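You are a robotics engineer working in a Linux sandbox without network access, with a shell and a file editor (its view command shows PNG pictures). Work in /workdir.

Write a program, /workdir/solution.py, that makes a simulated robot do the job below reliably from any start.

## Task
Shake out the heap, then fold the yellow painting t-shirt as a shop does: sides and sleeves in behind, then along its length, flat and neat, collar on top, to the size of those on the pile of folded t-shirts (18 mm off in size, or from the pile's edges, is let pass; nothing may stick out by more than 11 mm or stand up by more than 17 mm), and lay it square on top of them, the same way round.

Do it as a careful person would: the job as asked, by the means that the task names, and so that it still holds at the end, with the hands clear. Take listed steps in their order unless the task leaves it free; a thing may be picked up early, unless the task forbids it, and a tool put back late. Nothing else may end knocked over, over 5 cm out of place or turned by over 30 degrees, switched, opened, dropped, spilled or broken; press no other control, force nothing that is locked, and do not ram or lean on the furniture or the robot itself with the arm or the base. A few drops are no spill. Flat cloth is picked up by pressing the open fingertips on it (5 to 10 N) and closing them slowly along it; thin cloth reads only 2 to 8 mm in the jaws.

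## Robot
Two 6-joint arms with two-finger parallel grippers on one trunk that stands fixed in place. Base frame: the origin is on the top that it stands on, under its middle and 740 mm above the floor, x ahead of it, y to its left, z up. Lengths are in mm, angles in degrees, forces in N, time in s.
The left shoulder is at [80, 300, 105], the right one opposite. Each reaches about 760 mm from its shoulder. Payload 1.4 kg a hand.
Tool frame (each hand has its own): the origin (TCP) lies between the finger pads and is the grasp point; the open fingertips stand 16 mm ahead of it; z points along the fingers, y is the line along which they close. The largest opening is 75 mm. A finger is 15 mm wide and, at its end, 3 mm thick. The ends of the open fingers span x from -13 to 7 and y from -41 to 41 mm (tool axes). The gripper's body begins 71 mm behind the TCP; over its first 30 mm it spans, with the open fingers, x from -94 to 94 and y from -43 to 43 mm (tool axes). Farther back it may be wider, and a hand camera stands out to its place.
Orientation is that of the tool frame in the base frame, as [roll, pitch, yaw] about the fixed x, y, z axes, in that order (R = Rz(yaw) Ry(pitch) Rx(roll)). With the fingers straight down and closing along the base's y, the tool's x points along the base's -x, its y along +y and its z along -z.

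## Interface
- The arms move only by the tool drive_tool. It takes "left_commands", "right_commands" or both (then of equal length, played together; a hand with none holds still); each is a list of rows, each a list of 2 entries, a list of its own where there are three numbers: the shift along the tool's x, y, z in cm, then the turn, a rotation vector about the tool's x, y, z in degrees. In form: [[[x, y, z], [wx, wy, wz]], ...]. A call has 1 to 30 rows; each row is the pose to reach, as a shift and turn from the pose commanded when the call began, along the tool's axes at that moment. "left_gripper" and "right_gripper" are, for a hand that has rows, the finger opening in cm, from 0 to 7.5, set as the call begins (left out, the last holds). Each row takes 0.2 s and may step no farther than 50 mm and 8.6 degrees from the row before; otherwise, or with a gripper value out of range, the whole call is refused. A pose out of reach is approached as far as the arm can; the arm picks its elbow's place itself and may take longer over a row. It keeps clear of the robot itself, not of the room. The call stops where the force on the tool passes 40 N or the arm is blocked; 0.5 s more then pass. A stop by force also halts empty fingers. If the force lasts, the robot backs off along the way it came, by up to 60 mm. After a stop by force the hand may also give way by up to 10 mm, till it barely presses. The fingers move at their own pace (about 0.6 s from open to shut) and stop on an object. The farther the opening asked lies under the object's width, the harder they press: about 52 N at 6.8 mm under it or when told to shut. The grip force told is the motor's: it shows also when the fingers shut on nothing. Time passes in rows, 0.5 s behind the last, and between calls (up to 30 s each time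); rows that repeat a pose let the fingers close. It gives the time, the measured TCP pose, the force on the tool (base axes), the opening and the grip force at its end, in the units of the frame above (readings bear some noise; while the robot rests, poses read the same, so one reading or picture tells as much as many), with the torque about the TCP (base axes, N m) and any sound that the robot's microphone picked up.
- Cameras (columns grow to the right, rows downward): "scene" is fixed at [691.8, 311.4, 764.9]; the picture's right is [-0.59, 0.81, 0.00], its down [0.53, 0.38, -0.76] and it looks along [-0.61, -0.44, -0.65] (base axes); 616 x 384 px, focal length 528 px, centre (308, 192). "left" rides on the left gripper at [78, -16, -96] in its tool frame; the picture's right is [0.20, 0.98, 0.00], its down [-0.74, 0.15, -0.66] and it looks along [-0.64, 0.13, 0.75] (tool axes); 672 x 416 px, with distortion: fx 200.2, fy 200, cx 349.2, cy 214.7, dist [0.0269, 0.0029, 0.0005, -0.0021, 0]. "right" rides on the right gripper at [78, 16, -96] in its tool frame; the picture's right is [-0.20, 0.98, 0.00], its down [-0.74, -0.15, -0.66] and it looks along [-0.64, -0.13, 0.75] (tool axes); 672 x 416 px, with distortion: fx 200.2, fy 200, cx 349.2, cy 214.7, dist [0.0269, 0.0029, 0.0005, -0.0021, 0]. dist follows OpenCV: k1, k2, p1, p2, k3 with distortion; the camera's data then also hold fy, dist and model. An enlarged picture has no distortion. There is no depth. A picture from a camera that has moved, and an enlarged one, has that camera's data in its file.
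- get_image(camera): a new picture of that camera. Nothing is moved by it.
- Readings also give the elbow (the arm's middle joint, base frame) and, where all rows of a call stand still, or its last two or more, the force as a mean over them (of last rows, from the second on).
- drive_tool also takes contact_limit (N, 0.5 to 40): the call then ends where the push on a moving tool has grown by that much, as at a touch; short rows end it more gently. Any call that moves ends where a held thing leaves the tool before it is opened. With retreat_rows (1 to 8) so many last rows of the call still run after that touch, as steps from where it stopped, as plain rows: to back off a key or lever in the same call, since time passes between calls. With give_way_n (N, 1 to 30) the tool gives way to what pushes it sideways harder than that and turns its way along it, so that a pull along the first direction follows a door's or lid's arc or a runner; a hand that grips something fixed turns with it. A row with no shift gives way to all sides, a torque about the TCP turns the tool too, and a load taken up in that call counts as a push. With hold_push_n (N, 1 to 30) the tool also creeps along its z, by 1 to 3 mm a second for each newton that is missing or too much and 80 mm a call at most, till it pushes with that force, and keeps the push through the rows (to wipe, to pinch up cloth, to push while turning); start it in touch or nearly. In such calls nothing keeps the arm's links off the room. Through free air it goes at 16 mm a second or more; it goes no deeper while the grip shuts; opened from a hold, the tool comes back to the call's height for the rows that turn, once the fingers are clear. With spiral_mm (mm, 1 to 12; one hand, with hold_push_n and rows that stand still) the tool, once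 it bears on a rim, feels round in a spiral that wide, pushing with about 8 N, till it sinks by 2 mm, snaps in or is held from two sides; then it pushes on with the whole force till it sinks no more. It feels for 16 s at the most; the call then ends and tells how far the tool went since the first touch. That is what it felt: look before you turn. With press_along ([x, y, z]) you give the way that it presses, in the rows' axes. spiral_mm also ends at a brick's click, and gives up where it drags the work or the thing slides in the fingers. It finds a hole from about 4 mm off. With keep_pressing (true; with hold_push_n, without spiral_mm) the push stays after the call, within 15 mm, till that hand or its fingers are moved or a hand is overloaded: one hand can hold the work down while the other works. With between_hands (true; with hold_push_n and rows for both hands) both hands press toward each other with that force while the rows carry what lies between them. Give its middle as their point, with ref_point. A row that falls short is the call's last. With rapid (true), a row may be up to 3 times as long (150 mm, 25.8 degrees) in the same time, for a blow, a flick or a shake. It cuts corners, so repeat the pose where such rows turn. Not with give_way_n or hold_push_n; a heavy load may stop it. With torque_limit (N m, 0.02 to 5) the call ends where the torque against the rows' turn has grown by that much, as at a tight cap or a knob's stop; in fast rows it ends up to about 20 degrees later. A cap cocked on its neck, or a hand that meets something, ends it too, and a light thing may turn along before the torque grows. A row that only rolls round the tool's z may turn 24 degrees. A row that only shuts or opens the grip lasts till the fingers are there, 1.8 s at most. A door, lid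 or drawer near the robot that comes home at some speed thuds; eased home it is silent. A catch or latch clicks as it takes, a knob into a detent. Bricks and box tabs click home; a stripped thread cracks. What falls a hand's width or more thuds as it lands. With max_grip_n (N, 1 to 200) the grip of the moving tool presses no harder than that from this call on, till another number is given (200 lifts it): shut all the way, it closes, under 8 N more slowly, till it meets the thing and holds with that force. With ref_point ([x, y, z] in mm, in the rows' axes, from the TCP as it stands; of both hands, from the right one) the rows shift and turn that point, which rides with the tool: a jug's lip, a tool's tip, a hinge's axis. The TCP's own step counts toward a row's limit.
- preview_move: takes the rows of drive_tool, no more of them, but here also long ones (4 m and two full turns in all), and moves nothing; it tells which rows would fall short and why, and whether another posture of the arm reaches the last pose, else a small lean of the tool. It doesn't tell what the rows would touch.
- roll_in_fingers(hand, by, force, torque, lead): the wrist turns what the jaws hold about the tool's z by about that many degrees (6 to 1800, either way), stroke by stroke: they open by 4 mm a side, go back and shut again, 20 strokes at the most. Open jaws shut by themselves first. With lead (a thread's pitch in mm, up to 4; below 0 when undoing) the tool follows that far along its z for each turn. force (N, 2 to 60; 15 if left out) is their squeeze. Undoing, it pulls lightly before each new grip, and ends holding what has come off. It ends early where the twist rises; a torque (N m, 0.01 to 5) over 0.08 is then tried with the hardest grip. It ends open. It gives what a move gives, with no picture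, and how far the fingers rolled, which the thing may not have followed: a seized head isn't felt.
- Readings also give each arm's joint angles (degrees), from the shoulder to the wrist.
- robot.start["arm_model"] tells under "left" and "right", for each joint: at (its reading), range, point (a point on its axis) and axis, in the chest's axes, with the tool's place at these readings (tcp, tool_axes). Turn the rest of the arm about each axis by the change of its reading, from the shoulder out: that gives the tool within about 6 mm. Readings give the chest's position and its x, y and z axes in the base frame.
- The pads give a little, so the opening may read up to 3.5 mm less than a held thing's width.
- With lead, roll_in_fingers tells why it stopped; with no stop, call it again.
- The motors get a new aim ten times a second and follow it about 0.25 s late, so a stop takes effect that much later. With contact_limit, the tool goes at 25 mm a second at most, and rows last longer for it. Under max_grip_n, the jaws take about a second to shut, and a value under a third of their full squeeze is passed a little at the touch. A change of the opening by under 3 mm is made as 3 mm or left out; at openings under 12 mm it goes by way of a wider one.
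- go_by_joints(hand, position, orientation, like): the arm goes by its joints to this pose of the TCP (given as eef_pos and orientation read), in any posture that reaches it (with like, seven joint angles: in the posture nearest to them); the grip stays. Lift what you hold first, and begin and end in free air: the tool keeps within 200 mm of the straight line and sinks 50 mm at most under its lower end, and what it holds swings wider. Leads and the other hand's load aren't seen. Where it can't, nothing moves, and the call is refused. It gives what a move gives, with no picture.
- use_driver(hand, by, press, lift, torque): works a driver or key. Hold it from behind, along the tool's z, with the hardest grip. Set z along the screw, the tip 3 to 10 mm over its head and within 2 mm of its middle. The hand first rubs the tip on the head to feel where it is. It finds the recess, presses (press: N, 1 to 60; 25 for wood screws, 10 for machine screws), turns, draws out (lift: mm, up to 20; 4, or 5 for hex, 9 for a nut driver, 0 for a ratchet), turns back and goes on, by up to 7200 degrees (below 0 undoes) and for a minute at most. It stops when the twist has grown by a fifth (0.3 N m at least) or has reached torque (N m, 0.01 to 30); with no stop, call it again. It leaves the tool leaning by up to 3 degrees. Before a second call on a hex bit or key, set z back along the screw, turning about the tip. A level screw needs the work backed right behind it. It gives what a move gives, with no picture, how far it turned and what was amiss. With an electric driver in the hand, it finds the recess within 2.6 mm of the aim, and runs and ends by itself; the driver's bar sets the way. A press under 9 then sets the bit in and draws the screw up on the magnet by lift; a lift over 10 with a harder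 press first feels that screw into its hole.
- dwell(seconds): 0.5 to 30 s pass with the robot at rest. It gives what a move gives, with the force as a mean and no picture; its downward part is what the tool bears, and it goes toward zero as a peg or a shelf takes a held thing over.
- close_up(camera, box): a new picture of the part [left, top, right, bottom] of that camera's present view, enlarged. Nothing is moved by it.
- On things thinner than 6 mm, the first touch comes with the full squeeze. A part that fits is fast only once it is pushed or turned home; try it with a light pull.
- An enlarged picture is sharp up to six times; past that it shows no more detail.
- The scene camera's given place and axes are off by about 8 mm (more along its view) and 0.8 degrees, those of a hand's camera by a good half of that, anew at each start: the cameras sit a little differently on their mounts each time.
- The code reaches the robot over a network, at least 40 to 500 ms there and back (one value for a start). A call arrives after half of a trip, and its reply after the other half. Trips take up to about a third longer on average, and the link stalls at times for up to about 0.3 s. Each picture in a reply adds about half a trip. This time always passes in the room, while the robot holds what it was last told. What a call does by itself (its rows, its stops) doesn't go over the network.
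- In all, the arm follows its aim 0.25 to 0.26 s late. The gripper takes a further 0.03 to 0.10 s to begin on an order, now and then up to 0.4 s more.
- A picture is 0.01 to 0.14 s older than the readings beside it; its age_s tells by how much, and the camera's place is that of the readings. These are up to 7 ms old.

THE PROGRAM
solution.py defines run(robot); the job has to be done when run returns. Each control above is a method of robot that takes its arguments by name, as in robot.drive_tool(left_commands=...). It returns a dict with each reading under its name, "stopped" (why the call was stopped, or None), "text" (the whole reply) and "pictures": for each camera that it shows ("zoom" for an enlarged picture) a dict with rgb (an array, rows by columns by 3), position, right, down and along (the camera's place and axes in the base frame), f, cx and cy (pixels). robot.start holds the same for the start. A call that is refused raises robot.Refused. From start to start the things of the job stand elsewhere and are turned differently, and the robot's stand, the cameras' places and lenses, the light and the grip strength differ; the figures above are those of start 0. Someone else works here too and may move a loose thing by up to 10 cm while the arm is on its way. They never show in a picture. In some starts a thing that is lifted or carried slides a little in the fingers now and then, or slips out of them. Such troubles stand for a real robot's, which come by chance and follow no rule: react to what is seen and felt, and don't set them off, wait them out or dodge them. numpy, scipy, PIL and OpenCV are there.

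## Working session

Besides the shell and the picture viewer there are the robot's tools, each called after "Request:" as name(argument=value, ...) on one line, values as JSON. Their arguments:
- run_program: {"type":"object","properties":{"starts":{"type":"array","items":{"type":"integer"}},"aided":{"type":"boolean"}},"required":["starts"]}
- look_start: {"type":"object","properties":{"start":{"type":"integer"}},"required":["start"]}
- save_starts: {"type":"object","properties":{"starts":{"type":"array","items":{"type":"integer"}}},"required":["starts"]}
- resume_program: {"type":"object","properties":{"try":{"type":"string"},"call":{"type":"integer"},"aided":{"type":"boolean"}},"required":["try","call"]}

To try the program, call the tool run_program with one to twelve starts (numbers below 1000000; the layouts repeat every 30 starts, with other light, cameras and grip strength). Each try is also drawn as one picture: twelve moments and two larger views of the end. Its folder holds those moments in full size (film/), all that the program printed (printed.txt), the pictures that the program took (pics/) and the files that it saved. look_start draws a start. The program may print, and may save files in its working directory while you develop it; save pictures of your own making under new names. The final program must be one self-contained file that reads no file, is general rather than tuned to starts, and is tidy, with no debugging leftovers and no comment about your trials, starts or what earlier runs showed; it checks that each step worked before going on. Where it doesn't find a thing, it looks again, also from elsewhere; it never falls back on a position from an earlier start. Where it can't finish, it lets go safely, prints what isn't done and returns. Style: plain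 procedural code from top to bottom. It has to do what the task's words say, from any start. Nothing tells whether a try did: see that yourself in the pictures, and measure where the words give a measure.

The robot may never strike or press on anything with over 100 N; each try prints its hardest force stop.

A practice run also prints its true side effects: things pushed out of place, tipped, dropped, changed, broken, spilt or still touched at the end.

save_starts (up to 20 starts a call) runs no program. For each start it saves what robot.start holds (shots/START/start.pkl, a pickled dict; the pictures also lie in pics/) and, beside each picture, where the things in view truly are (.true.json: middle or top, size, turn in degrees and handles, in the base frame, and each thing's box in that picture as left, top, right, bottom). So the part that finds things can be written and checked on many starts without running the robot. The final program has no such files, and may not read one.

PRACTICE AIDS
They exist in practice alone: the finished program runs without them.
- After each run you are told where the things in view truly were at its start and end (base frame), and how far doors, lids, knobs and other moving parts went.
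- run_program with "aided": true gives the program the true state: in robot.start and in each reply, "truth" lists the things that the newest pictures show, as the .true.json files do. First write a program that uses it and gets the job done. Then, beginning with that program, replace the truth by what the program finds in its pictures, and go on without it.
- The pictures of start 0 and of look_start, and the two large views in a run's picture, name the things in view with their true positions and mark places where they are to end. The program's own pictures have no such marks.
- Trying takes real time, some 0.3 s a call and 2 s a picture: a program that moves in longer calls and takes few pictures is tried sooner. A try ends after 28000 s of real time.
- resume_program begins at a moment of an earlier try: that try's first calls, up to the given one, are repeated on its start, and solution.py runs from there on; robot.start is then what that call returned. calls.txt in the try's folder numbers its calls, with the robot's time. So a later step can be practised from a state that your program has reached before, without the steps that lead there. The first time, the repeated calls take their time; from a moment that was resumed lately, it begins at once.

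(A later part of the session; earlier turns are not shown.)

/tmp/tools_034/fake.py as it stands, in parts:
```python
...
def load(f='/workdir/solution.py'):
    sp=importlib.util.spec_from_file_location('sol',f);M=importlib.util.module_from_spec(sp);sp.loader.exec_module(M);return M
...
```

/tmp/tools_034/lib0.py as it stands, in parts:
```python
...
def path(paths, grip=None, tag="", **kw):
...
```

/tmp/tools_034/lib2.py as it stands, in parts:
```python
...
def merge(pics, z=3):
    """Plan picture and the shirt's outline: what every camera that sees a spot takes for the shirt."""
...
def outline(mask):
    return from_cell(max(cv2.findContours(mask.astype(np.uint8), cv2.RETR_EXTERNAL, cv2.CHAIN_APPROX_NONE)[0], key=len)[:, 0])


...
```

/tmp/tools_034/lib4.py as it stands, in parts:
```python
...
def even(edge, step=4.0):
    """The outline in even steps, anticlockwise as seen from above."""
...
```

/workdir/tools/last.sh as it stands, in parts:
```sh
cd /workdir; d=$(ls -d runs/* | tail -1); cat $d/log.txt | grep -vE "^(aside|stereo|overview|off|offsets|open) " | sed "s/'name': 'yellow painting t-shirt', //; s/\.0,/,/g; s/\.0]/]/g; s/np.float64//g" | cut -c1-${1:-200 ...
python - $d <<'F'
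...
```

```bash
cd /workdir; for d in runs/034_*/; do echo == $d; grep -E "^(length|PACKET|STRIP|ONPILE|FIT|RESULT|END|   flap|body|flaws|paint|Trace|   TC)|leant" $d/log.txt | sed 's/np.float64//g' | cut -c1-170; done
```

```text
== runs/034_start150/
paint 1092.0
paint 0.0
flaws [157 154 157 156] [35 39] x0 108 419 3.3 -2 [ 1.7 -1.9  0.   0.   3.   3.   0.2]
paint 0.0
flaws [164 165 166 165] [74 37] x0 130 442 1.0 0 [ 0.8 -1.   0.   0.  -0.   0.9  0. ]
body [ 63 -18] -1 len 440 [[77, 81, 83, 86, 96, 109, 179], [83, 81, 82, 96, 111, 124, 145]] []
paint 0.0
flaws [166 165 169 167] [47 43] x0 132 446 0.7 6 [ 0.7 -0.7  0.   0.  -0.5  0.6  0.6]
body [ 71 -31] 8 len 432 [[56, 69, 78, 84, 92, 101, 168], [75, 78, 79, 82, 99, 113, 146]] []
paint 0.0
flaws [165 164 168 167] [59 61] x0 128 439 0.4 4 [ 0.8 -0.8  0.   0.   0.4  0.4  0.4]
body [ 69 -33] 7 len 431 [[77, 83, 85, 87, 88, 100, 144], [85, 85, 81, 85, 101, 116, 162]] []
paint 0.0
flaws [165 163 165 164] [53 90] x0 126 436 0.3 2 [ 0.9 -1.1  0.   0.   0.8  0.3  0.2]
body [ 66 -30] 5 len 430 [[78, 86, 91, 93, 94, 105, 161], [68, 72, 72, 71, 80, 138, 183]] []
paint 0.0
flaws [167 165 169 168] [56 88] x0 139 429 0.3 2 [ 0.7 -0.7  0.   0.   0.3  0.3  0.2]
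body [ 61 -21] 4 len 419 [[82, 77, 79, 85, 98, 117, 180], [90, 86, 79, 76, 82, 154, 202]] []
paint 0.0
flaws [166 163 167 167] [48 82] x0 137 430 0.3 1 [ 0.9 -0.9  0.   0.   0.4  0.2  0.1]
body [ 70 -19] 1 len 412 [[78, 74, 79, 81, 88, 114, 189], [93, 84, 81, 78, 91, 157, 188]] []
END the t-shirt is not yet folded and on the pile 732.7 23:28:59
== runs/034_start153/
paint 1056.0
paint 0.0
flaws [164 165 160 153] [-7 -7] x0 110 433 2.6 4 [ 1.7 -1.1  1.1  9.   1.9  2.3  0.4]
paint 0.0
flaws [168 173 169 167] [-2 -4] x0 132 442 4.0 -3 [ 0.6 -0.3  1.1  9.  -0.2  3.6  0.3]
paint 0.0
flaws [147 168 169 169] [62 62] x0 139 441 0.1 0 [ 2.2 -0.7  0.   0.  -0.6  0.1  0. ]
paint 0.0
flaws [168 173 171 168] [43 75] x0 137 445 0.2 4 [ 0.4 -0.2  0.   0.  -0.8  0.1  0.4]
body [ 65 -13] 4 len 464 [[93, 98, 106, 111, 116, 120, 136], [86, 87, 90, 94, 113, 133, 189]] []
STRIP [393  25] 3 [195 253] [ 15. 205.]
length 453 top 229 held 426 skew -1 end 285 lower 6 4.6
PACKET [362  21] 6 [204 236] [6. 6.] 620.0
   flap 14.0
ONPILE laid [[12, -17], [-3, -21], [-7, 6], [-17, 8]] size [202 234] off [  6 -10] 1.5 out [8. 6.]
   TC [[114, 104], [97, -107], [-84, -116], [-99, 83]] red [324.0, 383.0, 31.0] -7.0 top 92.0
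ONPILE drawn [[13, 0], [-3, -8], [0, -13], [-18, -17]] size [206 224] off [9 6] -0.1 out [7. 5.]
   TC [[109, 120], [107, -85], [-89, -87], [-99, 87]] red [325.0, 383.0, 31.0] -7.0 top 84.0
ONPILE drawn [[7, 2], [3, -6], [-10, -8], [-7, -11]] size [206 236] off [0 5] 1.9 out [6. 3.]
   TC [[106, 120], [95, -90], [-89, -102], [-91, 94]] red [326.0, 380.0, 31.0] -8.0 top 85.0
ONPILE patted [[5, 4], [3, -6], [-5, -6], [-9, -2]] size [208 239] off [2 3] -0.1 out [5. 5.]
   TC [[106, 121], [101, -91], [-87, -109], [-102, 85]] red [326.0, 380.0, 31.0] -8.0 top 77.0
FIT edges [ 3.  0.  2. -4.] size [-8. -8.] out [5. 5.] up 5.0
RESULT 0.4496231363012508 732.2
END None 734.4 23:30:20
== runs/034_start156/
paint 616.0
paint 0.0
flaws [151 144 149 156] [53 21] x0 106 422 7.2 -3 [ 2.5 -2.5  1.1  0.   2.8  6.6  0.3]
paint 0.0
flaws [172 174 175 175] [45 63] x0 105 457 0.5 4 [ 0.1 -0.1  0.   0.   0.   0.4  0.4]
body [ 55 -24] 5 len 461 [[103, 120, 134, 146, 155, 161, 166], [90, 97, 99, 104, 110, 127, 163]] ['left']
body [ 55 -16] 4 len 459 [[107, 100, 108, 113, 120, 136, 159], [97, 105, 105, 109, 114, 130, 163]] []
STRIP [377  21] 11 [219 250] [ 20. 198.]
length 445 top 228 held 414 skew 1 end 285 lower -7 -4.6
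PACKET [365  27] 8 [222 231] [10.  4.] 564.0
   flap 20.0
ONPILE laid [[17, -10], [3, -12], [18, -6], [-4, -7]] size [220 225] off [8 0] 2.4 out [9. 5.]
   TC [[119, 110], [132, -57], [-95, -99], [-105, 97]] red [316.0, 407.0, 31.0] -8.0 top 85.0
ONPILE drawn [[13, -8], [13, -9], [18, -4], [12, -3]] size [229 237] off [ 0 -3] 3.5 out [15.  5.]
   TC [[113, 115], [93, -101], [-119, -90], [-102, 102]] red [316.0, 406.0, 31.0] -9.0 top 78.0
ONPILE patted [[8, -8], [12, -8], [16, 0], [14, -2]] size [230 242] off [ 0 -5] 3.8 out [16.  6.]
   TC [[112, 114], [92, -104], [-120, -95], [-109, 98]] red [316.0, 406.0, 31.0] -9.0 top 74.0
FIT edges [15. 14. -8.  0.] size [15. -4.] out [16.  6.] up 5.0
RESULT 1.189892534059511 556.5
ONPILE patted [[8, -8], [12, -8], [17, 0], [14, -1]] size [230 242] off [ 0 -5] 3.8 out [16.  6.]
   TC [[112, 114], [92, -104], [-120, -95], [-109, 98]] red [316.0, 406.0, 31.0] -9.0 top 74.0
END the t-shirt is not yet folded and on the pile 705.2 23:27:02
== runs/034_start158/
paint 1048.0
paint 0.0
flaws [149 155 160 166] [64 20] x0 107 418 2.8 -9 [ 2.1 -1.6  1.1  0.   3.1  2.6  0.9]
paint 0.0
flaws [169 168 173 172] [29 51] x0 110 464 0.0 2 [ 0.5 -0.3  0.   0.  -0.5  0.   0.2]
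body [ 61 -23] 3 len 457 [[71, 71, 77, 92, 104, 113, 122], [77, 79, 78, 78, 92, 108, 146]] []
STRIP [386 -10] 0 [167 243] [  7. 213.]
paint 0.0
flaws [165 167 192 223] [70 58] x0 150 395 0.7 5 [0.7 1.6 0.  0.  2.1 0.6 0.5]
END the t-shirt is not yet folded and on the pile 686.3 23:26:35
== runs/034_start160/
paint 1096.0
paint 0.0
flaws [162 159 159 181] [94 20] x0 125 436 2.6 -12 [ 1.2 -1.4  1.1  0.   0.8  2.4  1.2]
paint 0.0
flaws [173 174 174 175] [74 44] x0 135 442 0.0 -1 [ 0.1 -0.2  0.   0.  -0.4  0.   0.1]
body [ 60 -40] 3 len 468 [[81, 83, 87, 91, 95, 111, 125], [79, 86, 92, 100, 108, 122, 135]] []
STRIP [395 -31] 2 [216 260] [  1. 209.]
length 463 top 230 held 433 skew 1 end 285 lower -3 -0.4
PACKET [375 -31] 4 [209 232] [8. 7.] 312.0
   flap 16.0
ONPILE laid [[7, -10], [19, -1], [-4, -2], [-5, -22]] size [217 229] off [ 0 -1] -4.1 out [10. 10.]
   TC [[-98, 109], [120, 104], [96, -111], [-101, -85]] red [307.0, 397.0, 31.0] 9.0 top 89.0
ONPILE drawn [[6, -11], [19, 0], [-6, -1], [-4, -13]] size [220 229] off [-3 -1] -2.5 out [8. 9.]
   TC [[-98, 109], [119, 103], [97, -111], [-96, -99]] red [307.0, 397.0, 31.0] 9.0 top 89.0
ONPILE patted [[5, -8], [21, 2], [-5, 6], [0, -9]] size [224 239] off [-6 -3] -1.9 out [7. 8.]
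   TC [[-94, 114], [116, 108], [95, -117], [-97, -97]] red [307.0, 397.0, 31.0] 9.0 top 77.0
FIT edges [ 3. 16. -0.  3.] size [ 8. -8.] out [7. 8.] up 5.0
RESULT 0.8153938900090735 462.0
ONPILE patted [[4, -8], [21, 2], [-6, 6], [0, -8]] size [222 241] off [-6 -3] -2.0 out [7. 7.]
   TC [[-94, 114], [116, 108], [95, -117], [-97, -97]] red [307.0, 397.0, 31.0] 9.0 top 77.0
paint 0.0
flaws [156 145 153 155] [ 5 22] x0 106 392 8.2 -4 [ 2.4 -1.9  1.1  0.   5.1  7.5  0.4]
paint 1088.0
END the t-shirt is not yet folded and on the pile 687.8 23:28:40
== runs/034_start162/
paint 0.0
flaws [170 172 172 171] [28 69] x0 140 437 0.1 1 [ 0.3 -0.4  0.   0.  -0.4  0.1  0.1]
body [ 76 -35] 1 len 453 [[105, 113, 116, 120, 121, 133, 143], [87, 97, 103, 114, 123, 141, 192]] ['left']
body [ 74 -40] 2 len 451 [[102, 115, 112, 119, 123, 130, 139], [81, 91, 99, 111, 121, 140, 193]] []
STRIP [398 -23] 0 [194 239] [  8. 205.]
length 436 top 229 held 407 skew 6 end 285 lower 5 1.7
PACKET [362 -18] 4 [209 236] [8. 8.] 516.0
   flap 6.0
ONPILE laid [[17, 4], [1, 7], [-13, -13], [-1, -25]] size [217 231] off [ 2 14] 6.4 out [6. 4.]
   TC [[131, 108], [75, -108], [-105, -75], [-100, 124]] red [328.0, 361.0, 31.0] -11.0 top 91.0
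ONPILE drawn [[18, 0], [0, 1], [-9, -4], [-2, -12]] size [217 240] off [1 6] 7.2 out [5. 4.]
   TC [[131, 104], [84, -109], [-102, -90], [-100, 118]] red [328.0, 361.0, 31.0] -11.0 top 84.0
ONPILE drawn [[7, 1], [6, 0], [-11, -4], [1, -12]] size [218 240] off [-3  8] 5.8 out [7. 4.]
   TC [[118, 114], [84, -106], [-105, -89], [-110, 115]] red [328.0, 361.0, 31.0] -11.0 top 83.0
ONPILE patted [[7, 5], [7, 5], [-8, 1], [3, -10]] size [222 246] off [-2  7] 4.1 out [6. 5.]
   TC [[118, 116], [90, -109], [-107, -89], [-110, 120]] red [328.0, 361.0, 31.0] -11.0 top 79.0
FIT edges [ 4.  7.  5. -1.] size [ 5. -0.] out [6. 5.] up 8.0
RESULT 0.43613910760115215 445.7
END None 447.7 23:09:48
== runs/034_start163/
paint 432.0
paint 428.0
paint 0.0
flaws [149 151 153 152] [29 12] x0 151 391 3.6 -7 [ 2.  -2.2  1.1  0.   2.3  3.3  0.7]
paint 0.0
flaws [169 171 174 210] [69 33] x0 170 379 0.2 -2 [ 0.4 -0.2  0.   0.   1.8  0.2  0.2]
paint 0.0
flaws [169 171 171 170] [70 22] x0 167 415 0.1 -7 [ 0.4 -0.4  0.   0.  -0.8  0.1  0.7]
body [ 73 -30] -6 len 435 [[105, 97, 96, 97, 98, 113, 177], [94, 105, 94, 96, 107, 122, 156]] []
paint 0.0
flaws [168 168 168 172] [66 26] x0 187 400 0.2 -5 [ 0.4 -0.7  0.   0.  -1.1  0.2  0.5]
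body [ 66 -18] -4 len 412 [[113, 118, 94, 93, 105, 142, 190], [92, 113, 99, 105, 120, 139, 169]] ['left', 'right']
paint 0.0
flaws [168 171 171 171] [71 26] x0 161 427 0.1 -3 [ 0.5 -0.5  0.   0.  -1.2  0.1  0.3]
body [ 74 -37] -1 len 427 [[107, 97, 95, 93, 107, 121, 179], [112, 96, 99, 102, 112, 127, 161]] []
paint 0.0
flaws [167 170 170 169] [69 28] x0 166 421 0.9 -6 [ 0.5 -0.5  0.   0.  -1.2  0.9  0.6]
body [ 63 -33] -5 len 439 [[94, 93, 96, 98, 99, 114, 163], [83, 90, 99, 101, 106, 121, 153]] []
STRIP [378 -69] -4 [199 224] [  9. 210.]
length 425 top 227 held 388 skew 3 end 285 lower -4 -3.5
PACKET [362 -71] -7 [209 231] [5. 4.] 772.0
   flap 6.0
ONPILE laid [[27, 13], [-11, 14], [7, -32], [-16, -31]] size [214 217] off [16 26] -0.8 out [7. 9.]
   TC [[133, 123], [104, -85], [-98, -56], [-82, 129]] red [367.0, 339.0, 31.0] -13.0 top 91.0
ONPILE drawn [[32, -1], [-7, 17], [15, 2], [-22, -12]] size [224 240] off [16 10] 2.0 out [6. 9.]
   TC [[145, 95], [100, -114], [-87, -88], [-76, 129]] red [367.0, 339.0, 31.0] -13.0 top 84.0
ONPILE drawn [[12, 4], [14, 18], [-4, 8], [5, -1]] size [226 246] off [-4  5] 2.2 out [4. 4.]
   TC [[115, 116], [93, -106], [-103, -107], [-99, 134]] red [367.0, 339.0, 31.0] -13.0 top 81.0
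ONPILE drawn [[11, 3], [15, 18], [-4, 10], [6, 0]] size [227 247] off [-3  3] 1.7 out [4. 6.]
   TC [[115, 116], [87, -114], [-104, -109], [-98, 134]] red [367.0, 339.0, 31.0] -13.0 top 81.0
ONPILE patted [[14, 3], [17, 19], [1, 12], [12, 0]] size [233 248] off [-2  2] 1.9 out [3. 7.]
   TC [[120, 116], [103, -104], [-107, -103], [-104, 130]] red [367.0, 339.0, 31.0] -13.0 top 73.0
FIT edges [12. 16. 15. 10.] size [18.  3.] out [3. 7.] up inf
RESULT inf 818.3
END the t-shirt lies on the pile, but not as neat and square as asked 820.3 23:31:57
== runs/034_start165/
paint 844.0
paint 0.0
flaws [166 163 171 195] [88 24] x0 158 414 1.3 -10 [ 0.9 -0.4  0.   0.  -0.   1.2  1. ]
paint 0.0
flaws [173 172 173 172] [80 18] x0 176 417 0.1 -9 [ 0.1 -0.2  1.1  0.  -1.6  0.1  0.9]
body [ 72 -52] -4 len 473 [[106, 105, 103, 104, 106, 113, 122], [88, 98, 107, 113, 127, 136, 146]] []
STRIP [402 -90] -7 [217 261] [  4. 205.]
length 459 top 229 held 422 skew 1 end 285 lower -1 0.3
PACKET [357 -85] -8 [233 239] [6. 4.] 792.0
   flap 0.0
paint 0.0
flaws [169 168 168 168] [34 72] x0 180 398 0.2 3 [ 0.5 -0.7  0.   0.  -0.5  0.2  0.3]
body [  77 -107] 5 len 467 [[98, 104, 108, 109, 110, 117, 131], [89, 92, 98, 107, 118, 126, 180]] []
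STRIP [403 -89] 1 [209 248] [  8. 208.]
length 446 top 229 held 418 skew 12 end 285 lower 9 3.4
PACKET [357 -82] 4 [215 228] [12.  9.] 688.0
   flap 18.0
ONPILE laid [[20, -12], [12, -3], [-9, 1], [10, -26]] size [226 216] off [-5  5] 5.8 out [ 8. 14.]
   TC [[-102, 120], [132, 92], [81, -120], [-115, -81]] red [324.0, 338.0, 31.0] 25.0 top 86.0
ONPILE drawn [[17, -14], [9, -4], [-7, -5], [7, -19]] size [225 221] off [-4  2] 5.1 out [9. 6.]
   TC [[-101, 120], [132, 97], [92, -114], [-112, -88]] red [324.0, 338.0, 31.0] 25.0 top 81.0
ONPILE drawn [[18, -15], [11, -10], [-6, -6], [6, -15]] size [226 224] off [-4 -1] 4.3 out [8. 4.]
   TC [[-103, 116], [131, 95], [93, -116], [-105, -100]] red [324.0, 338.0, 31.0] 25.0 top 83.0
ONPILE patted [[16, -11], [15, -5], [-4, 13], [9, -13]] size [229 228] off [-4  0] 3.4 out [ 6. 17.]
   TC [[-109, 113], [130, 99], [90, -128], [-116, -87]] red [324.0, 338.0, 31.0] 25.0 top 72.0
FIT edges [11. 14. -7.  7.] size [ 13. -18.] out [ 6. 17.] up 4.0
RESULT 1.2443168834891334 938.1
END the t-shirt lies on the pile, but not as neat and square as asked 940.4 23:38:03
== runs/034_start166/
paint 900.0
paint 0.0
flaws [158 152 154 155] [79 36] x0 86 422 3.0 -2 [ 1.8 -1.8  0.   0.   2.8  2.7  0.2]
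paint 0.0
flaws [170 168 169 169] [63 38] x0 125 452 0.1 0 [ 0.5 -0.6  0.   0.  -0.3  0.1  0. ]
body [ 59 -38] 3 len 451 [[96, 98, 101, 100, 101, 106, 124], [85, 92, 96, 107, 116, 132, 156]] []
STRIP [382 -25] 1 [195 238] [ 10. 210.]
length 439 top 226 held 412 skew 1 end 285 lower 1 1.3
PACKET [357 -26] 3 [199 235] [10.  5.] 640.0
   flap 2.0
ONPILE laid [[30, 3], [-14, 9], [8, -9], [-26, -22]] size [207 223] off [17 11] 3.3 out [12.  7.]
   TC [[143, 106], [89, -106], [-77, -88], [-80, 124]] red [325.0, 445.0, 31.0] -16.0 top 92.0
ONPILE drawn [[2, 14], [12, 15], [-8, -23], [-12, -23]] size [210 225] off [-3 19] -2.0 out [9. 5.]
   TC [[137, 109], [87, -107], [-91, -85], [-84, 122]] red [329.0, 432.0, 31.0] -23.0 top 90.0
ONPILE drawn [[3, 1], [7, 4], [-9, 6], [-6, -10]] size [205 239] off [-2  1] -0.1 out [10.  7.]
   TC [[136, 91], [79, -141], [-92, -92], [-79, 118]] red [329.0, 432.0, 31.0] -23.0 top 84.0
ONPILE patted [[-1, 4], [14, 6], [-7, 7], [-4, -4]] size [209 242] off [-4  1] -1.6 out [7. 8.]
   TC [[135, 97], [81, -136], [-94, -95], [-89, 118]] red [329.0, 432.0, 31.0] -23.0 top 74.0
FIT edges [-3. 10.  6.  5.] size [-6. -1.] out [7. 8.] up 5.0
RESULT 0.5967602452558388 601.1
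END None 603.3 23:20:29
== runs/034_start167/
paint 1076.0
paint 0.0
flaws [162 161 167 190] [19 55] x0 117 404 2.3 -2 [ 1.1 -0.9  1.1  0.   4.   2.   0.2]
paint 0.0
flaws [172 174 171 169] [17 37] x0 155 424 0.8 1 [ 0.4 -0.2  1.1  0.  -0.5  0.7  0.1]
body [ 74 -30] 1 len 468 [[94, 98, 102, 107, 112, 114, 128], [90, 92, 95, 99, 100, 115, 130]] []
STRIP [401 -37] -5 [224 253] [  7. 212.]
paint 0.0
flaws [149 151 152 151] [23 49] x0 128 448 4.0 0 [ 2.1 -2.4  0.   0.  -0.3  3.7  0. ]
paint 0.0
flaws [170 173 172 172] [46 57] x0 162 419 1.0 1 [ 0.3 -0.3  0.   0.  -0.7  0.9  0.1]
body [ 75 -32] 3 len 478 [[93, 96, 102, 106, 109, 113, 129], [90, 94, 96, 100, 104, 112, 124]] []
STRIP [413 -16] 2 [216 267] [  4. 200.]
length 466 top 229 held 442 skew -2 end 285 lower 1 1.7
PACKET [365 -16] 5 [217 231] [8. 3.] 684.0
   flap 2.0
ONPILE laid [[9, -8], [18, -7], [-10, -1], [9, -36]] size [234 227] off [-8  0] 3.1 out [3. 4.]
   TC [[-111, 108], [115, 112], [90, -110], [-109, -82]] red [355.0, 426.0, 31.0] 4.0 top 80.0
ONPILE drawn [[8, -11], [18, -13], [-11, 4], [13, -20]] size [233 231] off [-9 -3] 3.6 out [3. 4.]
   TC [[-111, 100], [112, 109], [87, -116], [-108, -94]] red [355.0, 426.0, 31.0] 4.0 top 79.0
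ONPILE drawn [[11, -13], [12, -14], [0, 7], [-3, -16]] size [228 236] off [  0 -10] -1.8 out [4. 5.]
   TC [[-109, 98], [116, 109], [109, -119], [-90, -104]] red [355.0, 426.0, 31.0] 4.0 top 78.0
ONPILE drawn [[9, -11], [11, -13], [5, 0], [-6, -19]] size [227 230] off [ 1 -6] -3.6 out [4. 9.]
   TC [[-107, 101], [113, 114], [120, -99], [-86, -104]] red [355.0, 426.0, 31.0] 4.0 top 78.0
ONPILE patted [[11, -4], [14, -11], [7, 3], [-5, -11]] size [231 238] off [ 1 -6] -3.9 out [4. 6.]
   TC [[-106, 101], [115, 116], [120, -105], [-87, -106]] red [355.0, 426.0, 31.0] 4.0 top 75.0
FIT edges [10. 10. -6. -0.] size [13. -8.] out [4. 6.] up 4.0
RESULT 0.7345073380344805 614.2
ONPILE patted [[11, -5], [15, -11], [7, 2], [-5, -11]] size [231 236] off [ 1 -6] -3.9 out [4. 7.]
   TC [[-106, 101], [115, 116], [120, -105], [-87, -106]] red [355.0, 426.0, 31.0] 4.0 top 75.0
END the t-shirt is not yet folded and on the pile 688.9 23:26:55
== runs/034_start169/
paint 936.0
paint 0.0
flaws [156 167 169 174] [61 29] x0 90 428 3.0 -6 [ 1.4 -0.7  0.   0.   2.3  2.7  0.6]
paint 0.0
flaws [171 172 173 173] [46 43] x0 116 460 0.3 0 [ 0.2 -0.3  0.   0.  -0.3  0.2  0. ]
body [ 66 -16] 0 len 470 [[86, 90, 95, 95, 97, 107, 118], [87, 90, 91, 93, 94, 109, 121]] []
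STRIP [400 -19] 0 [204 260] [  3. 207.]
length 461 top 229 held 439 skew 2 end 285 lower 0 0.1
PACKET [361 -19] 3 [202 239] [11.  6.] 764.0
   flap 24.0
ONPILE laid [[-12, -8], [37, 17], [-22, -9], [1, -28]] size [206 248] off [-19  12] -12.3 out [17.  7.]
   TC [[22, 136], [87, -96], [-100, -83], [-146, 94]] red [338.0, 429.0, 31.0] -6.0 top 96.0
ONPILE drawn [[1, 11], [26, 20], [-7, 1], [-15, -30]] size [206 260] off [ 2 10] -13.3 out [13. 11.]
   TC [[50, 138], [98, -100], [-88, -82], [-128, 107]] red [338.0, 429.0, 31.0] -6.0 top 101.0
ONPILE drawn [[0, 12], [24, 15], [-6, 8], [-8, -3]] size [210 261] off [0 5] -9.7 out [15.  7.]
   TC [[51, 132], [98, -101], [-87, -109], [-127, 105]] red [338.0, 429.0, 31.0] -6.0 top 95.0
ONPILE drawn [[7, 11], [21, 17], [-6, 7], [-11, -5]] size [212 260] off [2 7] -7.3 out [16.  7.]
   TC [[61, 131], [100, -101], [-83, -108], [-124, 110]] red [338.0, 429.0, 31.0] -5.0 top 98.0
ONPILE patted [[9, 10], [17, 19], [-1, 8], [-11, -8]] size [218 263] off [1 8] -5.4 out [13.  7.]
   TC [[56, 137], [85, -123], [-88, -105], [-121, 111]] red [338.0, 429.0, 31.0] -5.0 top 89.0
FIT edges [ 6. 10. 17.  5.] size [ 3. 17.] out [13.  7.] up inf
RESULT inf 449.5
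ONPILE patted [[10, 10], [18, 18], [0, 9], [-9, -9]] size [219 263] off [2 7] -5.9 out [14.  7.]
   TC [[56, 137], [85, -123], [-88, -105], [-121, 111]] red [338.0, 429.0, 31.0] -5.0 top 89.0
paint 900.0
paint 0.0
flaws [169 171 171 171] [62 39] x0 140 434 0.2 -4 [ 0.4 -0.4  0.   0.  -0.1  0.2  0.4]
body [ 53 -54] 2 len 445 [[110, 103, 104, 103, 104, 112, 166], [67, 83, 96, 110, 122, 141, 156]] []
END the t-shirt is not yet folded and on the pile 710.0 23:30:15
== runs/034_start172/
paint 632.0
paint 1232.0
paint 0.0
flaws [159 169 174 175] [74 75] x0 90 471 1.4 8 [ 1.2 -0.1  0.   0.  -1.   1.3  0.8]
paint 0.0
flaws [176 176 176 172] [43 86] x0 147 420 0.5 0 [0.2 0.  0.  0.  0.4 0.4 0. ]
body [ 64 -29] 0 len 483 [[91, 102, 106, 108, 109, 113, 131], [88, 92, 98, 101, 103, 116, 127]] []
STRIP [404 -27] -2 [214 275] [  7. 204.]
length 473 top 231 held 445 skew 6 end 285 lower -1 1.3
PACKET [368 -36] 0 [212 236] [8. 4.] 692.0
   flap 0.0
ONPILE laid [[18, -5], [-7, -3], [-5, -4], [-12, -15]] size [213 234] off [6 2] 5.2 out [11.  7.]
   TC [[130, 120], [93, -99], [-81, -79], [-95, 114]] red [324.0, 442.0, 31.0] -19.0 top 83.0
ONPILE drawn [[3, -1], [5, 0], [-10, -9], [-4, -22]] size [216 237] off [-2  5] 1.4 out [10.  6.]
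   TC [[113, 131], [97, -95], [-88, -77], [-108, 110]] red [324.0, 442.0, 31.0] -19.0 top 81.0
ONPILE drawn [[4, -2], [4, -3], [-10, -6], [-6, -11]] size [216 237] off [-1  3] 1.1 out [10.  5.]
   TC [[113, 130], [104, -96], [-86, -86], [-108, 107]] red [324.0, 442.0, 31.0] -19.0 top 80.0
ONPILE patted [[2, 2], [6, 0], [-10, -3], [-3, -12]] size [215 244] off [-3  4] 1.7 out [9. 6.]
   TC [[111, 132], [102, -99], [-89, -83], [-107, 113]] red [324.0, 442.0, 31.0] -19.0 top 72.0
FIT edges [-1.  4.  2. -6.] size [-2. -4.] out [9. 6.] up 5.0
RESULT 0.6481674842949167 767.2
END None 769.3 23:27:45
```

```bash
cd /workdir; for d in runs/034_*/; do echo -n "$(basename $d): "; grep -E "^VIEW" $d/log.txt | awk '{printf "%s(%s)@%d ", $3,$5,$7}'; echo; done
```

```text
034_start150: heap(0.14)@16 one(0.25)@39 corners(0.53)@63 in(0.83)@92 side(0.73)@122 side(0.74)@135 side(0.77)@149 in(0.74)@181 top(0.63)@207 in(0.85)@235 body(0.62)@273 top(0.71)@296 in(0.85)@325 body(0.57)@359 top(0.63)@383 in(0.85)@411 body(0.59)@450 top(0.71)@474 in(0.86)@502 body(0.58)@537 top(0.69)@561 in(0.85)@589 body(0.58)@623 top(0.71)@647 in(0.85)@675 body(0.56)@709 
034_start153: heap(0.16)@18 one(0.25)@42 corners(0.72)@72 in(0.76)@103 side(0.67)@134 in(0.60)@168 corners(0.65)@196 corners(0.67)@217 in(0.70)@249 top(0.54)@279 in(0.78)@309 one(0.28)@334 corners(0.46)@362 in(0.84)@393 top(0.72)@420 in(0.88)@450 body(0.71)@494 sleeve(0.63)@511 sides(0.50)@533 length(0.27)@566 
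034_start156: heap(0.16)@20 one(0.25)@45 corners(0.61)@74 corners(0.61)@96 in(0.84)@128 side(0.72)@165 in(0.73)@199 top(0.73)@227 in(0.91)@259 body(0.76)@313 body(0.73)@329 sleeve(0.62)@355 sides(0.54)@372 length(0.28)@407 one(0.41)@587 corners(0.55)@614 corners(0.56)@628 corners(0.58)@644 corners(0.50)@675 
034_start158: heap(0.13)@22 one(0.25)@45 corners(0.52)@70 corners(0.47)@101 corners(0.48)@133 corners(0.57)@164 corners(0.53)@194 in(0.88)@224 side(0.70)@254 in(0.75)@287 top(0.72)@312 in(0.90)@341 body(0.61)@377 sleeve(0.50)@393 sides(0.41)@409 heap(0.42)@412 heap(0.42)@430 heap(0.42)@445 heap(0.42)@461 heap(0.42)@476 one(0.32)@499 corners(0.66)@524 in(0.85)@561 in(0.83)@596 in(0.81)@626 in(0.82)@642 in(0.79)@661 
034_start160: heap(0.15)@19 one(0.27)@44 corners(0.45)@66 corners(0.64)@98 in(0.94)@125 side(0.73)@163 in(0.82)@194 top(0.75)@217 in(0.91)@243 body(0.68)@285 sleeve(0.58)@300 sides(0.53)@318 length(0.27)@347 one(0.31)@492 corners(0.43)@520 corners(0.43)@549 in(0.67)@578 top(0.69)@602 corners(0.68)@631 in(0.91)@662 
034_start162: heap(0.15)@19 one(0.30)@41 corners(0.30)@67 corners(0.25)@96 corners(0.26)@109 corners(0.37)@135 corners(0.61)@160 in(0.85)@189 body(0.72)@231 body(0.71)@249 sleeve(0.61)@264 sides(0.48)@280 length(0.27)@310 
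034_start163: heap(0.14)@19 one(0.20)@41 corners(0.48)@64 in(0.82)@92 in(0.82)@108 side(0.62)@136 side(0.66)@149 side(0.69)@162 in(0.66)@194 top(0.56)@219 in(0.76)@246 top(0.68)@268 in(0.83)@295 body(0.63)@332 top(0.70)@355 in(0.79)@383 body(0.61)@419 top(0.70)@442 in(0.84)@470 body(0.63)@506 top(0.69)@529 in(0.83)@557 body(0.63)@593 sleeve(0.54)@608 sides(0.47)@622 length(0.27)@647 
034_start165: heap(0.16)@26 one(0.24)@52 corners(0.64)@80 corners(0.66)@97 in(0.83)@130 side(0.73)@162 in(0.82)@197 top(0.71)@226 in(0.78)@260 body(0.73)@311 sleeve(0.62)@330 sides(0.55)@348 length(0.31)@379 heap(0.32)@386 one(0.33)@413 one(0.34)@429 corners(0.48)@457 corners(0.66)@490 corners(0.44)@520 corners(0.39)@551 corners(0.52)@584 corners(0.50)@614 in(0.78)@646 body(0.72)@701 sleeve(0.61)@719 sides(0.52)@738 length(0.27)@769 
034_start166: heap(0.15)@21 one(0.27)@44 corners(0.43)@72 corners(0.72)@103 corners(0.64)@119 corners(0.53)@134 in(0.73)@169 in(0.69)@199 in(0.76)@232 side(0.72)@263 in(0.74)@293 top(0.72)@318 in(0.89)@347 body(0.66)@383 sleeve(0.57)@399 sides(0.49)@415 length(0.26)@442 
034_start167: heap(0.17)@19 one(0.24)@41 corners(0.68)@65 in(0.87)@95 side(0.80)@122 in(0.75)@152 top(0.59)@175 in(0.83)@202 body(0.66)@243 sleeve(0.57)@257 sides(0.53)@271 top(0.58)@295 in(0.78)@323 top(0.68)@348 in(0.83)@375 body(0.72)@411 sleeve(0.64)@426 sides(0.55)@446 length(0.28)@476 one(0.43)@641 corners(0.43)@664 
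034_start169: heap(0.15)@15 one(0.27)@37 corners(0.48)@61 in(0.92)@89 side(0.74)@118 in(0.81)@149 top(0.72)@172 in(0.92)@199 body(0.66)@233 sleeve(0.57)@253 sides(0.52)@273 length(0.27)@298 one(0.38)@475 corners(0.43)@498 in(0.78)@525 side(0.67)@552 side(0.71)@566 in(0.64)@597 corners(0.81)@624 in(0.87)@652 body(0.66)@686 
034_start172: heap(0.17)@21 heap(0.16)@36 one(0.28)@60 corners(0.55)@85 in(0.83)@116 side(0.72)@145 in(0.66)@177 corners(0.79)@208 corners(0.74)@224 corners(0.62)@259 corners(0.68)@290 corners(0.65)@307 corners(0.58)@322 corners(0.80)@355 corners(0.70)@370 in(0.87)@404 side(0.64)@435 in(0.95)@466 top(0.70)@492 in(0.89)@521 body(0.74)@561 sleeve(0.65)@577 sides(0.56)@594 length(0.27)@623 
```

```bash
cd /workdir; cat tools/seq.py; W=330 C=6 python3 tools/seq.py 034 150; grep -E "^(VIEW|   T|grips|half)" runs/034_start150/log.txt | cut -c1-150 | sed -n 1,90p
```

```text
"""seq.py run starts : plan views with chosen grips (L red, R blue), true hem corners (green), cuffs (magenta)"""
import sys,glob,cv2,numpy as np,os,re
run=sys.argv[1];W=int(os.environ.get('W',270));C=int(os.environ.get('C',7));F=int(os.environ.get('F',0));L=int(os.environ.get('L',99))
def px(p): return (int((660-p[1])/2-150),int((680-p[0])/2-20))
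rows=[]
for s in sys.argv[2:]:
    d=glob.glob(f'/workdir/runs/{run}_start{s}')[0];ims=[]
    for part in re.split(r'^VIEW ',open(d+'/log.txt').read(),flags=re.M)[1:]:
        n,name=part.split()[:2]
        if not F<=int(n)<=L: continue
        im=cv2.imread('%s/%02d_%s.png'%(d,int(n),name))
        t=re.search(r'^   T (\[\[.*?\]\])',part,re.M)
        if t:
            for k,c in enumerate(eval(t.group(1))): cv2.circle(im,px(c),5,(0,160,0) if k<2 else (255,0,255),2)
        g=re.search(r'^grips (\S+) (\{.*\})',part,re.M);txt=''
        if g:
            for h,(p,j) in eval(g.group(2)).items():
                w=np.array([np.cos(np.radians(j)),np.sin(np.radians(j))])*18
                cv2.line(im,px(p-w),px(p+w),(0,0,255) if h=='left' else (255,0,0),3)
            txt='hem'+g.group(1)
        h=re.search(r'^half (.*)',part,re.M)
        if h: txt+=' '+h.group(1)
        if re.search(r'^shift',part,re.M): txt+=' shift'
        im=cv2.resize(im[10:310,20:380],(W,int(W*300/360)),interpolation=cv2.INTER_AREA)
        for y,t in ((11,f'{s} {n} {name}'),(im.shape[0]-4,txt)):
            cv2.putText(im,t,(2,y),0,.42,(0,0,0),3);cv2.putText(im,t,(2,y),0,.42,(255,255,255),1)
        ims.append(im)
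    while len(ims)%C: ims.append(ims[0]*0)
    rows+=[np.hstack(ims[i:i+C]) for i in range(0,len(ims),C)]
cv2.imwrite('/workdir/view/a.png',np.vstack(rows))
VIEW 2 heap area 0.14 t 16.5
   T [[250, 142, 2], [268, 66, 1], [147, 44, 1], [318, 122, 3]] [192, -30, 2] 0.17 128.0
VIEW 3 one area 0.25 t 39.4
   T [[322, -65, 2], [221, -44, 1], [332, -150, 1], [329, 143, 3]] [243, -41, 49] 0.28 50.0
grips 0.03 {'left': ([322, 157], -71), 'right': ([384, -153], 154)}
half 173 out 0
VIEW 4 corners area 0.53 t 63.2
   T [[245, 156, 6], [261, -174, 3], [450, -210, 1], [504, 160, 1]] [371, -5, 23] 0.56 45.0
grips 0.97 {'left': ([267, 127], 2), 'right': ([271, -152], 2)}
half 162 in -15
VIEW 5 in area 0.83 t 92.6
   T [[91, 157, 2], [112, -183, 2], [440, -271, 17], [480, 152, 2]] [548, -28, 2] 0.87 25.0
grips 0 {'left': ([124, 138], -36), 'right': ([456, 158], 139)}
half 208 out -103
VIEW 6 side area 0.73 t 122.0
   T [[495, 96, 2], [245, 76, 2], [222, -146, 1], [475, -314, 1]] [295, -343, 2] 0.76 33.0
VIEW 7 side area 0.74 t 135.6
   T [[499, 148, 2], [253, 119, 2], [232, -120, 1], [486, -264, 1]] [308, -317, 8] 0.78 34.0
VIEW 8 side area 0.77 t 149.3
   T [[460, 163, 2], [206, 122, 2], [220, -124, 1], [488, -248, 1]] [313, -313, 8] 0.8 29.0
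grips 1 {'left': ([225, 109], -56), 'right': ([459, 144], 138)}
half 145 in -15
VIEW 9 in area 0.74 t 181.0
   T [[134, -141, 9], [140, 139, 8], [450, 162, 9], [449, -178, 11]] [520, -3, 10] 0.77 32.0
grips 0 {'left': ([438, 158], -117), 'right': ([441, -191], 110)}
half 263 out -9
VIEW 10 top area 0.63 t 207.4
   T [[220, -184, 2], [220, 160, 12], [511, 254, 6], [506, -257, 9]] [492, 5, 2] 0.66 38.0
grips 0.6 {'left': ([245, 139], 1), 'right': ([246, -152], 1)}
half 170 in -15
VIEW 11 in area 0.85 t 235.3
   T [[105, -196, 4], [113, 145, 2], [482, 224, 8], [493, -181, 13]] [557, -27, 2] 0.89 32.0
VIEW 12 body area 0.62 t 273.1
   T [[25, -78, 24], [57, 6, 27], [377, 205, 10], [408, -176, 13]] [497, -36, 6] 0.66 34.0
half 229 out 0
VIEW 13 top area 0.71 t 296.8
   T [[183, -169, 2], [214, 155, 13], [498, 225, 4], [519, -200, 14]] [572, -41, -12] 0.76 38.0
grips 0.6 {'left': ([235, 142], -5), 'right': ([212, -143], -5)}
half 167 in -15
VIEW 14 in area 0.85 t 325.1
   T [[120, -179, 2], [118, 155, 4], [467, 231, 9], [512, -151, 20]] [562, 14, 0] 0.88 30.0
VIEW 15 body area 0.57 t 359.0
   T [[120, -96, 24], [66, -9, 24], [345, 216, 10], [423, -137, 19]] [492, 24, 2] 0.61 44.0
half 252 out 0
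VIEW 16 top area 0.63 t 383.8
   T [[211, -174, 2], [202, 166, 2], [494, 259, 7], [491, -227, 4]] [474, 47, 2] 0.67 41.0
grips 0.6 {'left': ([224, 145], 1), 'right': ([232, -142], 1)}
half 165 in -15
VIEW 17 in area 0.85 t 411.6
   T [[125, -193, 2], [100, 146, 2], [468, 231, 10], [490, -203, 22]] [553, 1, 2] 0.89 29.0
VIEW 18 body area 0.59 t 450.9
   T [[140, -112, 14], [65, -5, 29], [349, 207, 10], [404, -180, 22]] [492, 17, 2] 0.63 38.0
half 230 out 0
VIEW 19 top area 0.71 t 474.8
   T [[189, -171, 2], [199, 163, 11], [500, 232, 11], [496, -239, 13]] [566, -6, -2] 0.75 38.0
grips 0.6 {'left': ([222, 138], -2), 'right': ([214, -147], -2)}
half 164 in -15
VIEW 20 in area 0.86 t 502.4
   T [[102, -176, 2], [101, 157, 8], [468, 215, 4], [466, -262, 7]] [546, -9, 2] 0.89 22.0
VIEW 21 body area 0.58 t 537.3
   T [[34, -87, 14], [60, -31, 26], [354, 198, 4], [361, -227, 7]] [485, 8, 2] 0.62 33.0
half 252 out 0
VIEW 22 top area 0.69 t 561.7
   T [[232, -180, 2], [205, 163, 13], [509, 243, 2], [513, -236, 7]] [571, 35, -31] 0.75 33.0
grips 0.6 {'left': ([233, 148], 4), 'right': ([254, -145], 4)}
half 168 in -15
VIEW 23 in area 0.85 t 589.6
   T [[118, -186, 2], [98, 152, 2], [468, 222, 1], [467, -265, 6]] [548, 0, 2] 0.89 24.0
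VIEW 24 body area 0.58 t 623.7
   T [[133, -102, 13], [111, 59, 23], [342, 203, 1], [340, -228, 7]] [475, 18, 3] 0.63 39.0
half 234 out 0
VIEW 25 top area 0.71 t 647.2
   T [[224, -184, 2], [202, 157, 2], [491, 228, 4], [518, -258, 6]] [576, 14, -23] 0.77 35.0
grips 0.6 {'left': ([228, 134], 4), 'right': ([248, -150], 4)}
half 164 in -15
VIEW 26 in area 0.85 t 675.3
   T [[111, -184, 2], [101, 145, 2], [469, 204, 4], [459, -268, 13]] [549, -23, 2] 0.88 28.0
VIEW 27 body area 0.56 t 709.5
   T [[100, -118, 5], [104, 42, 16], [337, 181, 4], [344, -232, 13]] [479, -1, 3] 0.61 43.0
half 229 out 0
```

View /workdir/view/a.png

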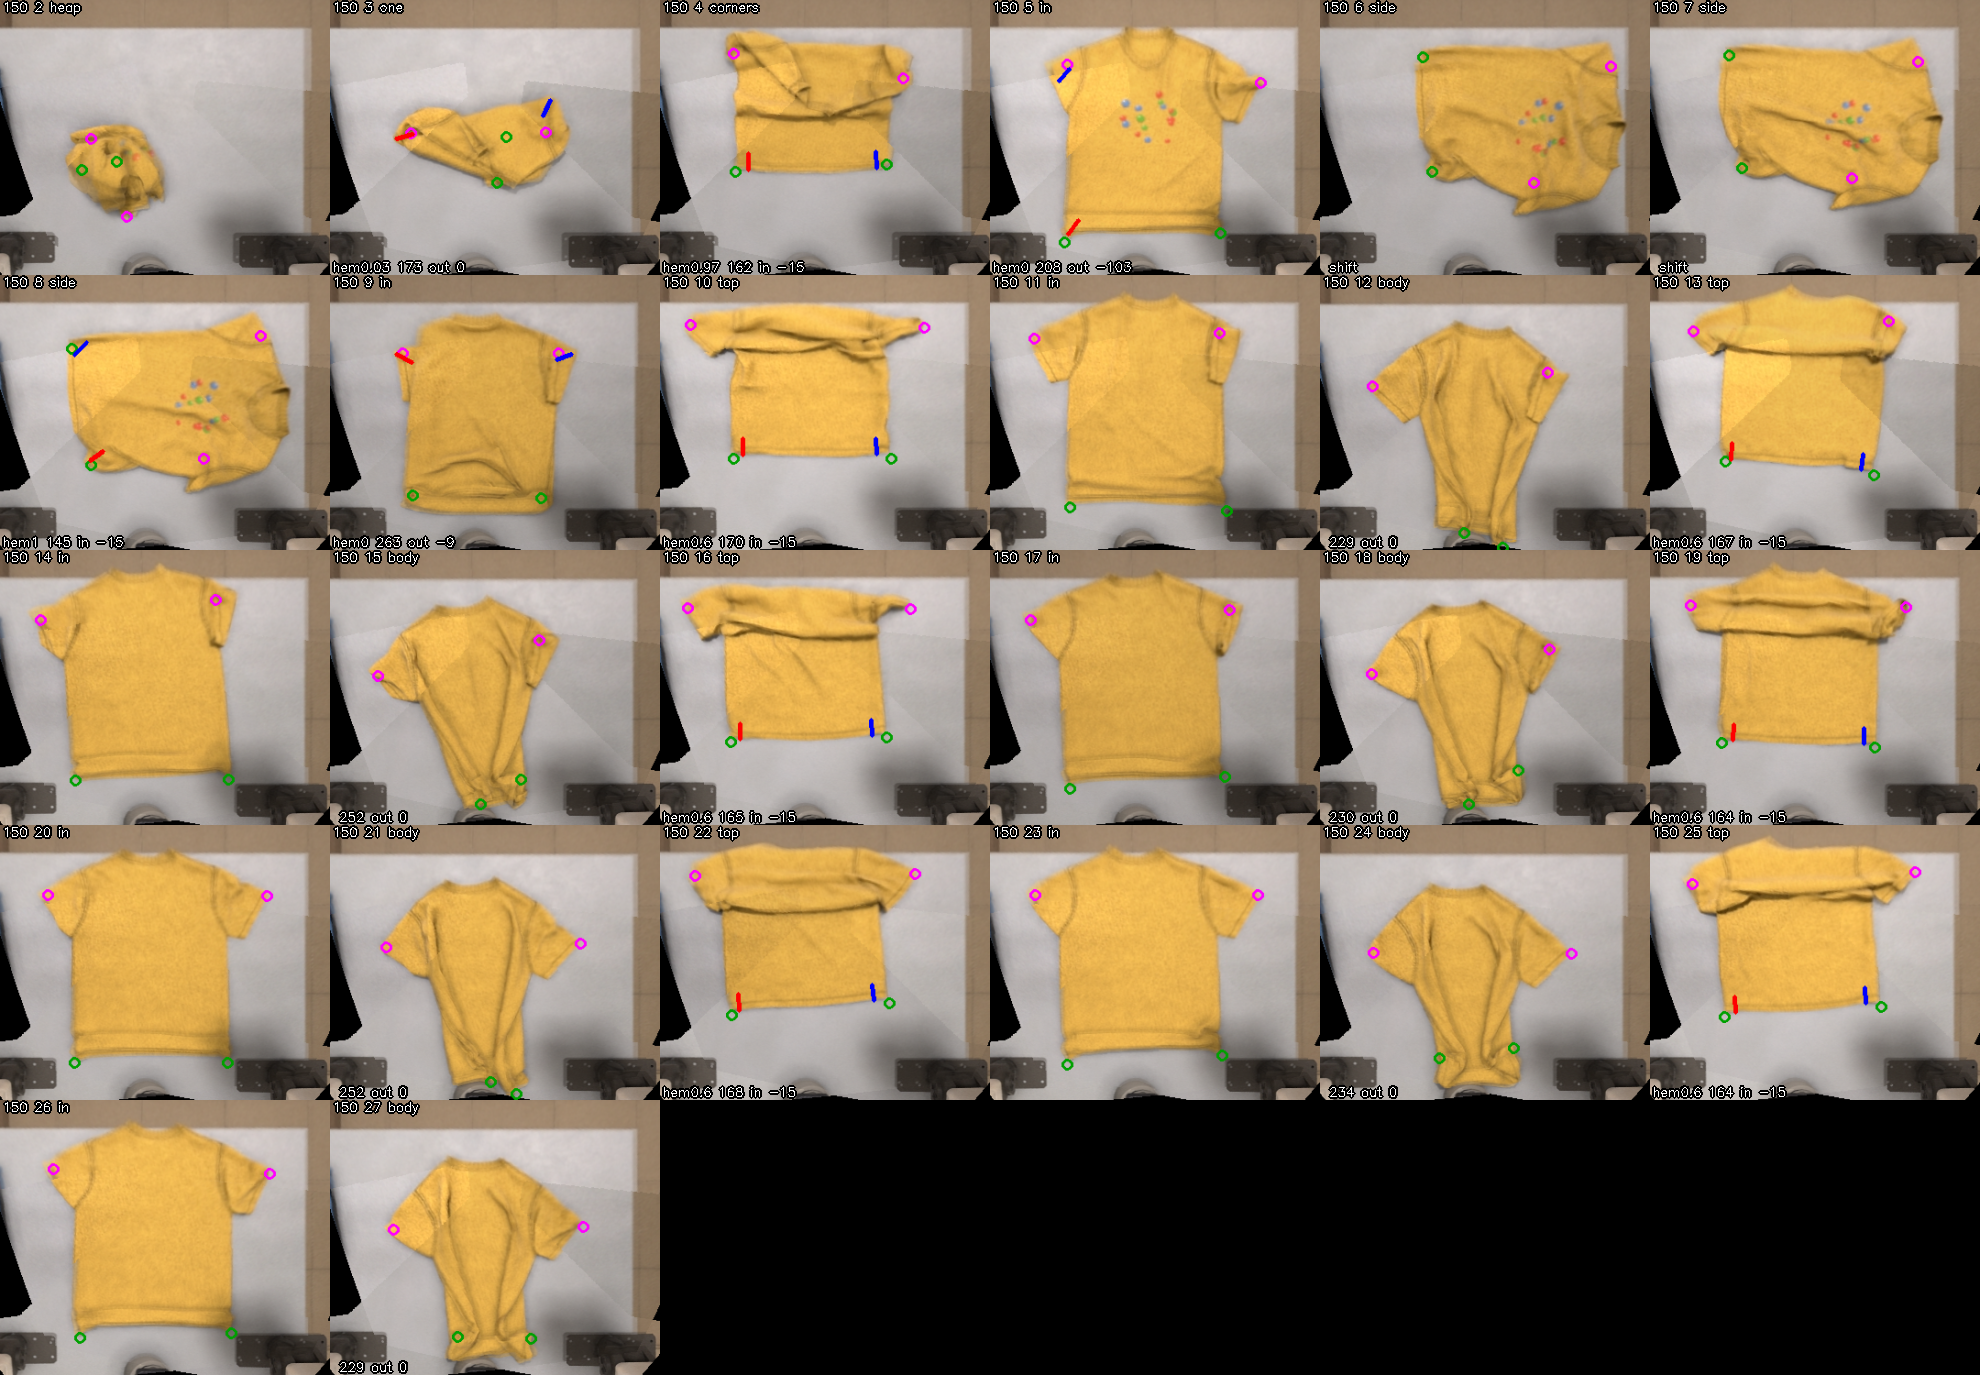

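```bash
cd /workdir; cat > /tmp/ce.py <<'EOF'
import sys,glob,cv2,numpy as np,pickle,re
sys.path.insert(0,'/workdir/tools');import fake
M=fake.load()
for d in sorted(glob.glob('/workdir/runs/%s_start*'%sys.argv[1])):
    log=open(d+'/log.txt').read()
    print(d[-12:],re.findall(r'offsets \w+ (.*)',log),re.findall(r'^REG (\[.*?\])',log,re.M)[-1])
    for name in ('top','in'):
        R=[]
        for f in sorted(glob.glob(d+'/[0-9]*_%s.pkl'%name)):
            pics,truth,held=pickle.load(open(f,'rb'))
            t=[x for x in truth if 'yellow' in x['name']][0]
            c=np.array(t['own_corners'])[:2]
            if c[:,2].max()>8 or abs(abs(c[0,1]-c[1,1])-338)>14: continue
            c=c[np.argsort(-c[:,1])][:,:2]
            row=[]
            for ps in ([pics[0]],[pics[1]],pics):
                rgb,mask=M.merge(ps,3);e=M.even(M.outline(mask),2)
                near=[e[np.argmax(e@[-1,s]-1000*(np.linalg.norm(e-p,axis=1)>60))] for p,s in zip(c,(1,-1))]
                row.append(np.ravel(near-c))
            R.append(np.ravel(row))
        if R:
            m=np.median(R,0).round().astype(int);print('   ',name,len(R),'left cam',m[:4],'right cam',m[4:8],'merged',m[8:])
EOF
python3 /tmp/ce.py 034
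```

```text
034_start150 ['[-0.2 -3.3 -1.   0.9 -0.5 -0. ]', '[ 0.3 -3.3  1.7 -2.  -0.3 -0.6]'] [ -2. -10.]
    top 2 left cam [19 -7 17 14] right cam [14 -1 14  9] merged [19 -7 18 13]
    in 7 left cam [19 -5 16  7] right cam [10  6  9  7] merged [20 -5 16  6]
034_start153 ['[-0.4  4.4 -1.   3.9 -0.1 -0.1]', '[-0.1 -0.8 -0.8  4.   0.1  0.2]'] [5.  7.8]
034_start156 ['[ 0.1  2.6  0.7  3.9  0.  -0. ]', '[ 0.6  1.   1.9  0.6  0.5 -0.2]'] [-1.8  5.2]
034_start158 ['[-0.1 -3.4 -0.8  2.5  0.4 -0.3]', '[-0.  -1.6 -0.6 -1.3  0.1  0.3]'] [-3.6 -6. ]
    in 1 left cam [10 -6  7  0] right cam [ 8 -4  7  0] merged [13 -5  7  0]
034_start160 ['[ 0.2 -0.6  0.2 -0.4 -0.1 -0.2]', '[ 0.6  2.5  2.3 -2.6 -0.3 -0.4]'] [-1.   8.4]
    in 1 left cam [ -7   5 -12  -9] right cam [ -6  16 -15   3] merged [ -7   5 -14   3]
034_start162 ['[-0.1  0.9 -0.2 -1.1  0.1  0.3]', '[-0.2  2.5 -0.6  3.3  0.  -0.3]'] [-2.2  9.2]
034_start163 ['[-0.9 -0.4 -3.1  1.5 -0.3 -0.5]', '[-0.9  1.2 -3.1 -0.8 -0.2  0.1]'] [-14.4  -5. ]
    top 2 left cam [15 -7  4 -1] right cam [16 -2  2 16] merged [16 -6  5 -1]
    in 5 left cam [ 13 -10  13  -2] right cam [11 -4  4  7] merged [ 13 -11  14   4]
034_start165 ['[ 0.5  1.5  1.  -1.1  0.1 -0.3]', '[-0.4  4.7 -0.7 -3.  -0.2  0. ]'] [8.2 0. ]
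    in 1 left cam [ -2 -12  -4  -6] right cam [ -1 -10  -4   0] merged [ -1 -12  -1  -3]
034_start166 ['[-0.7 -1.3 -2.2 -1.   0.1  0.2]', '[ 0.3 -0.7  0.3  1.3 -0.   0.3]'] [-2.  0.]
034_start167 ['[ 1.   1.7  2.6  0.1 -0.4  0. ]', '[-0.7  1.9 -3.3 -3.  -0.4 -0. ]'] [2.6 8. ]
    top 1 left cam [-2  0  1 -4] right cam [1 3 2 0] merged [0 3 1 1]
    in 1 left cam [-13   0  -2  -1] right cam [-10   2   1   3] merged [-11   1   0   4]
034_start169 ['[-0.1 -2.  -0.5 -0.5 -0.2  0.1]', '[-0.2  1.2 -0.9  1.5 -0.2 -0.1]'] [ 4. 14.]
034_start172 ['[ 0.2  0.9  0.1  0.5 -0.3 -0.6]', '[ 0.9  2.9  1.8  3.5  0.4 -0.1]'] [ 4.6 14.2]
    top 1 left cam [ -2 -22 -15  -9] right cam [ -1   4 -17   6] merged [ -1   4 -15  -9]
```

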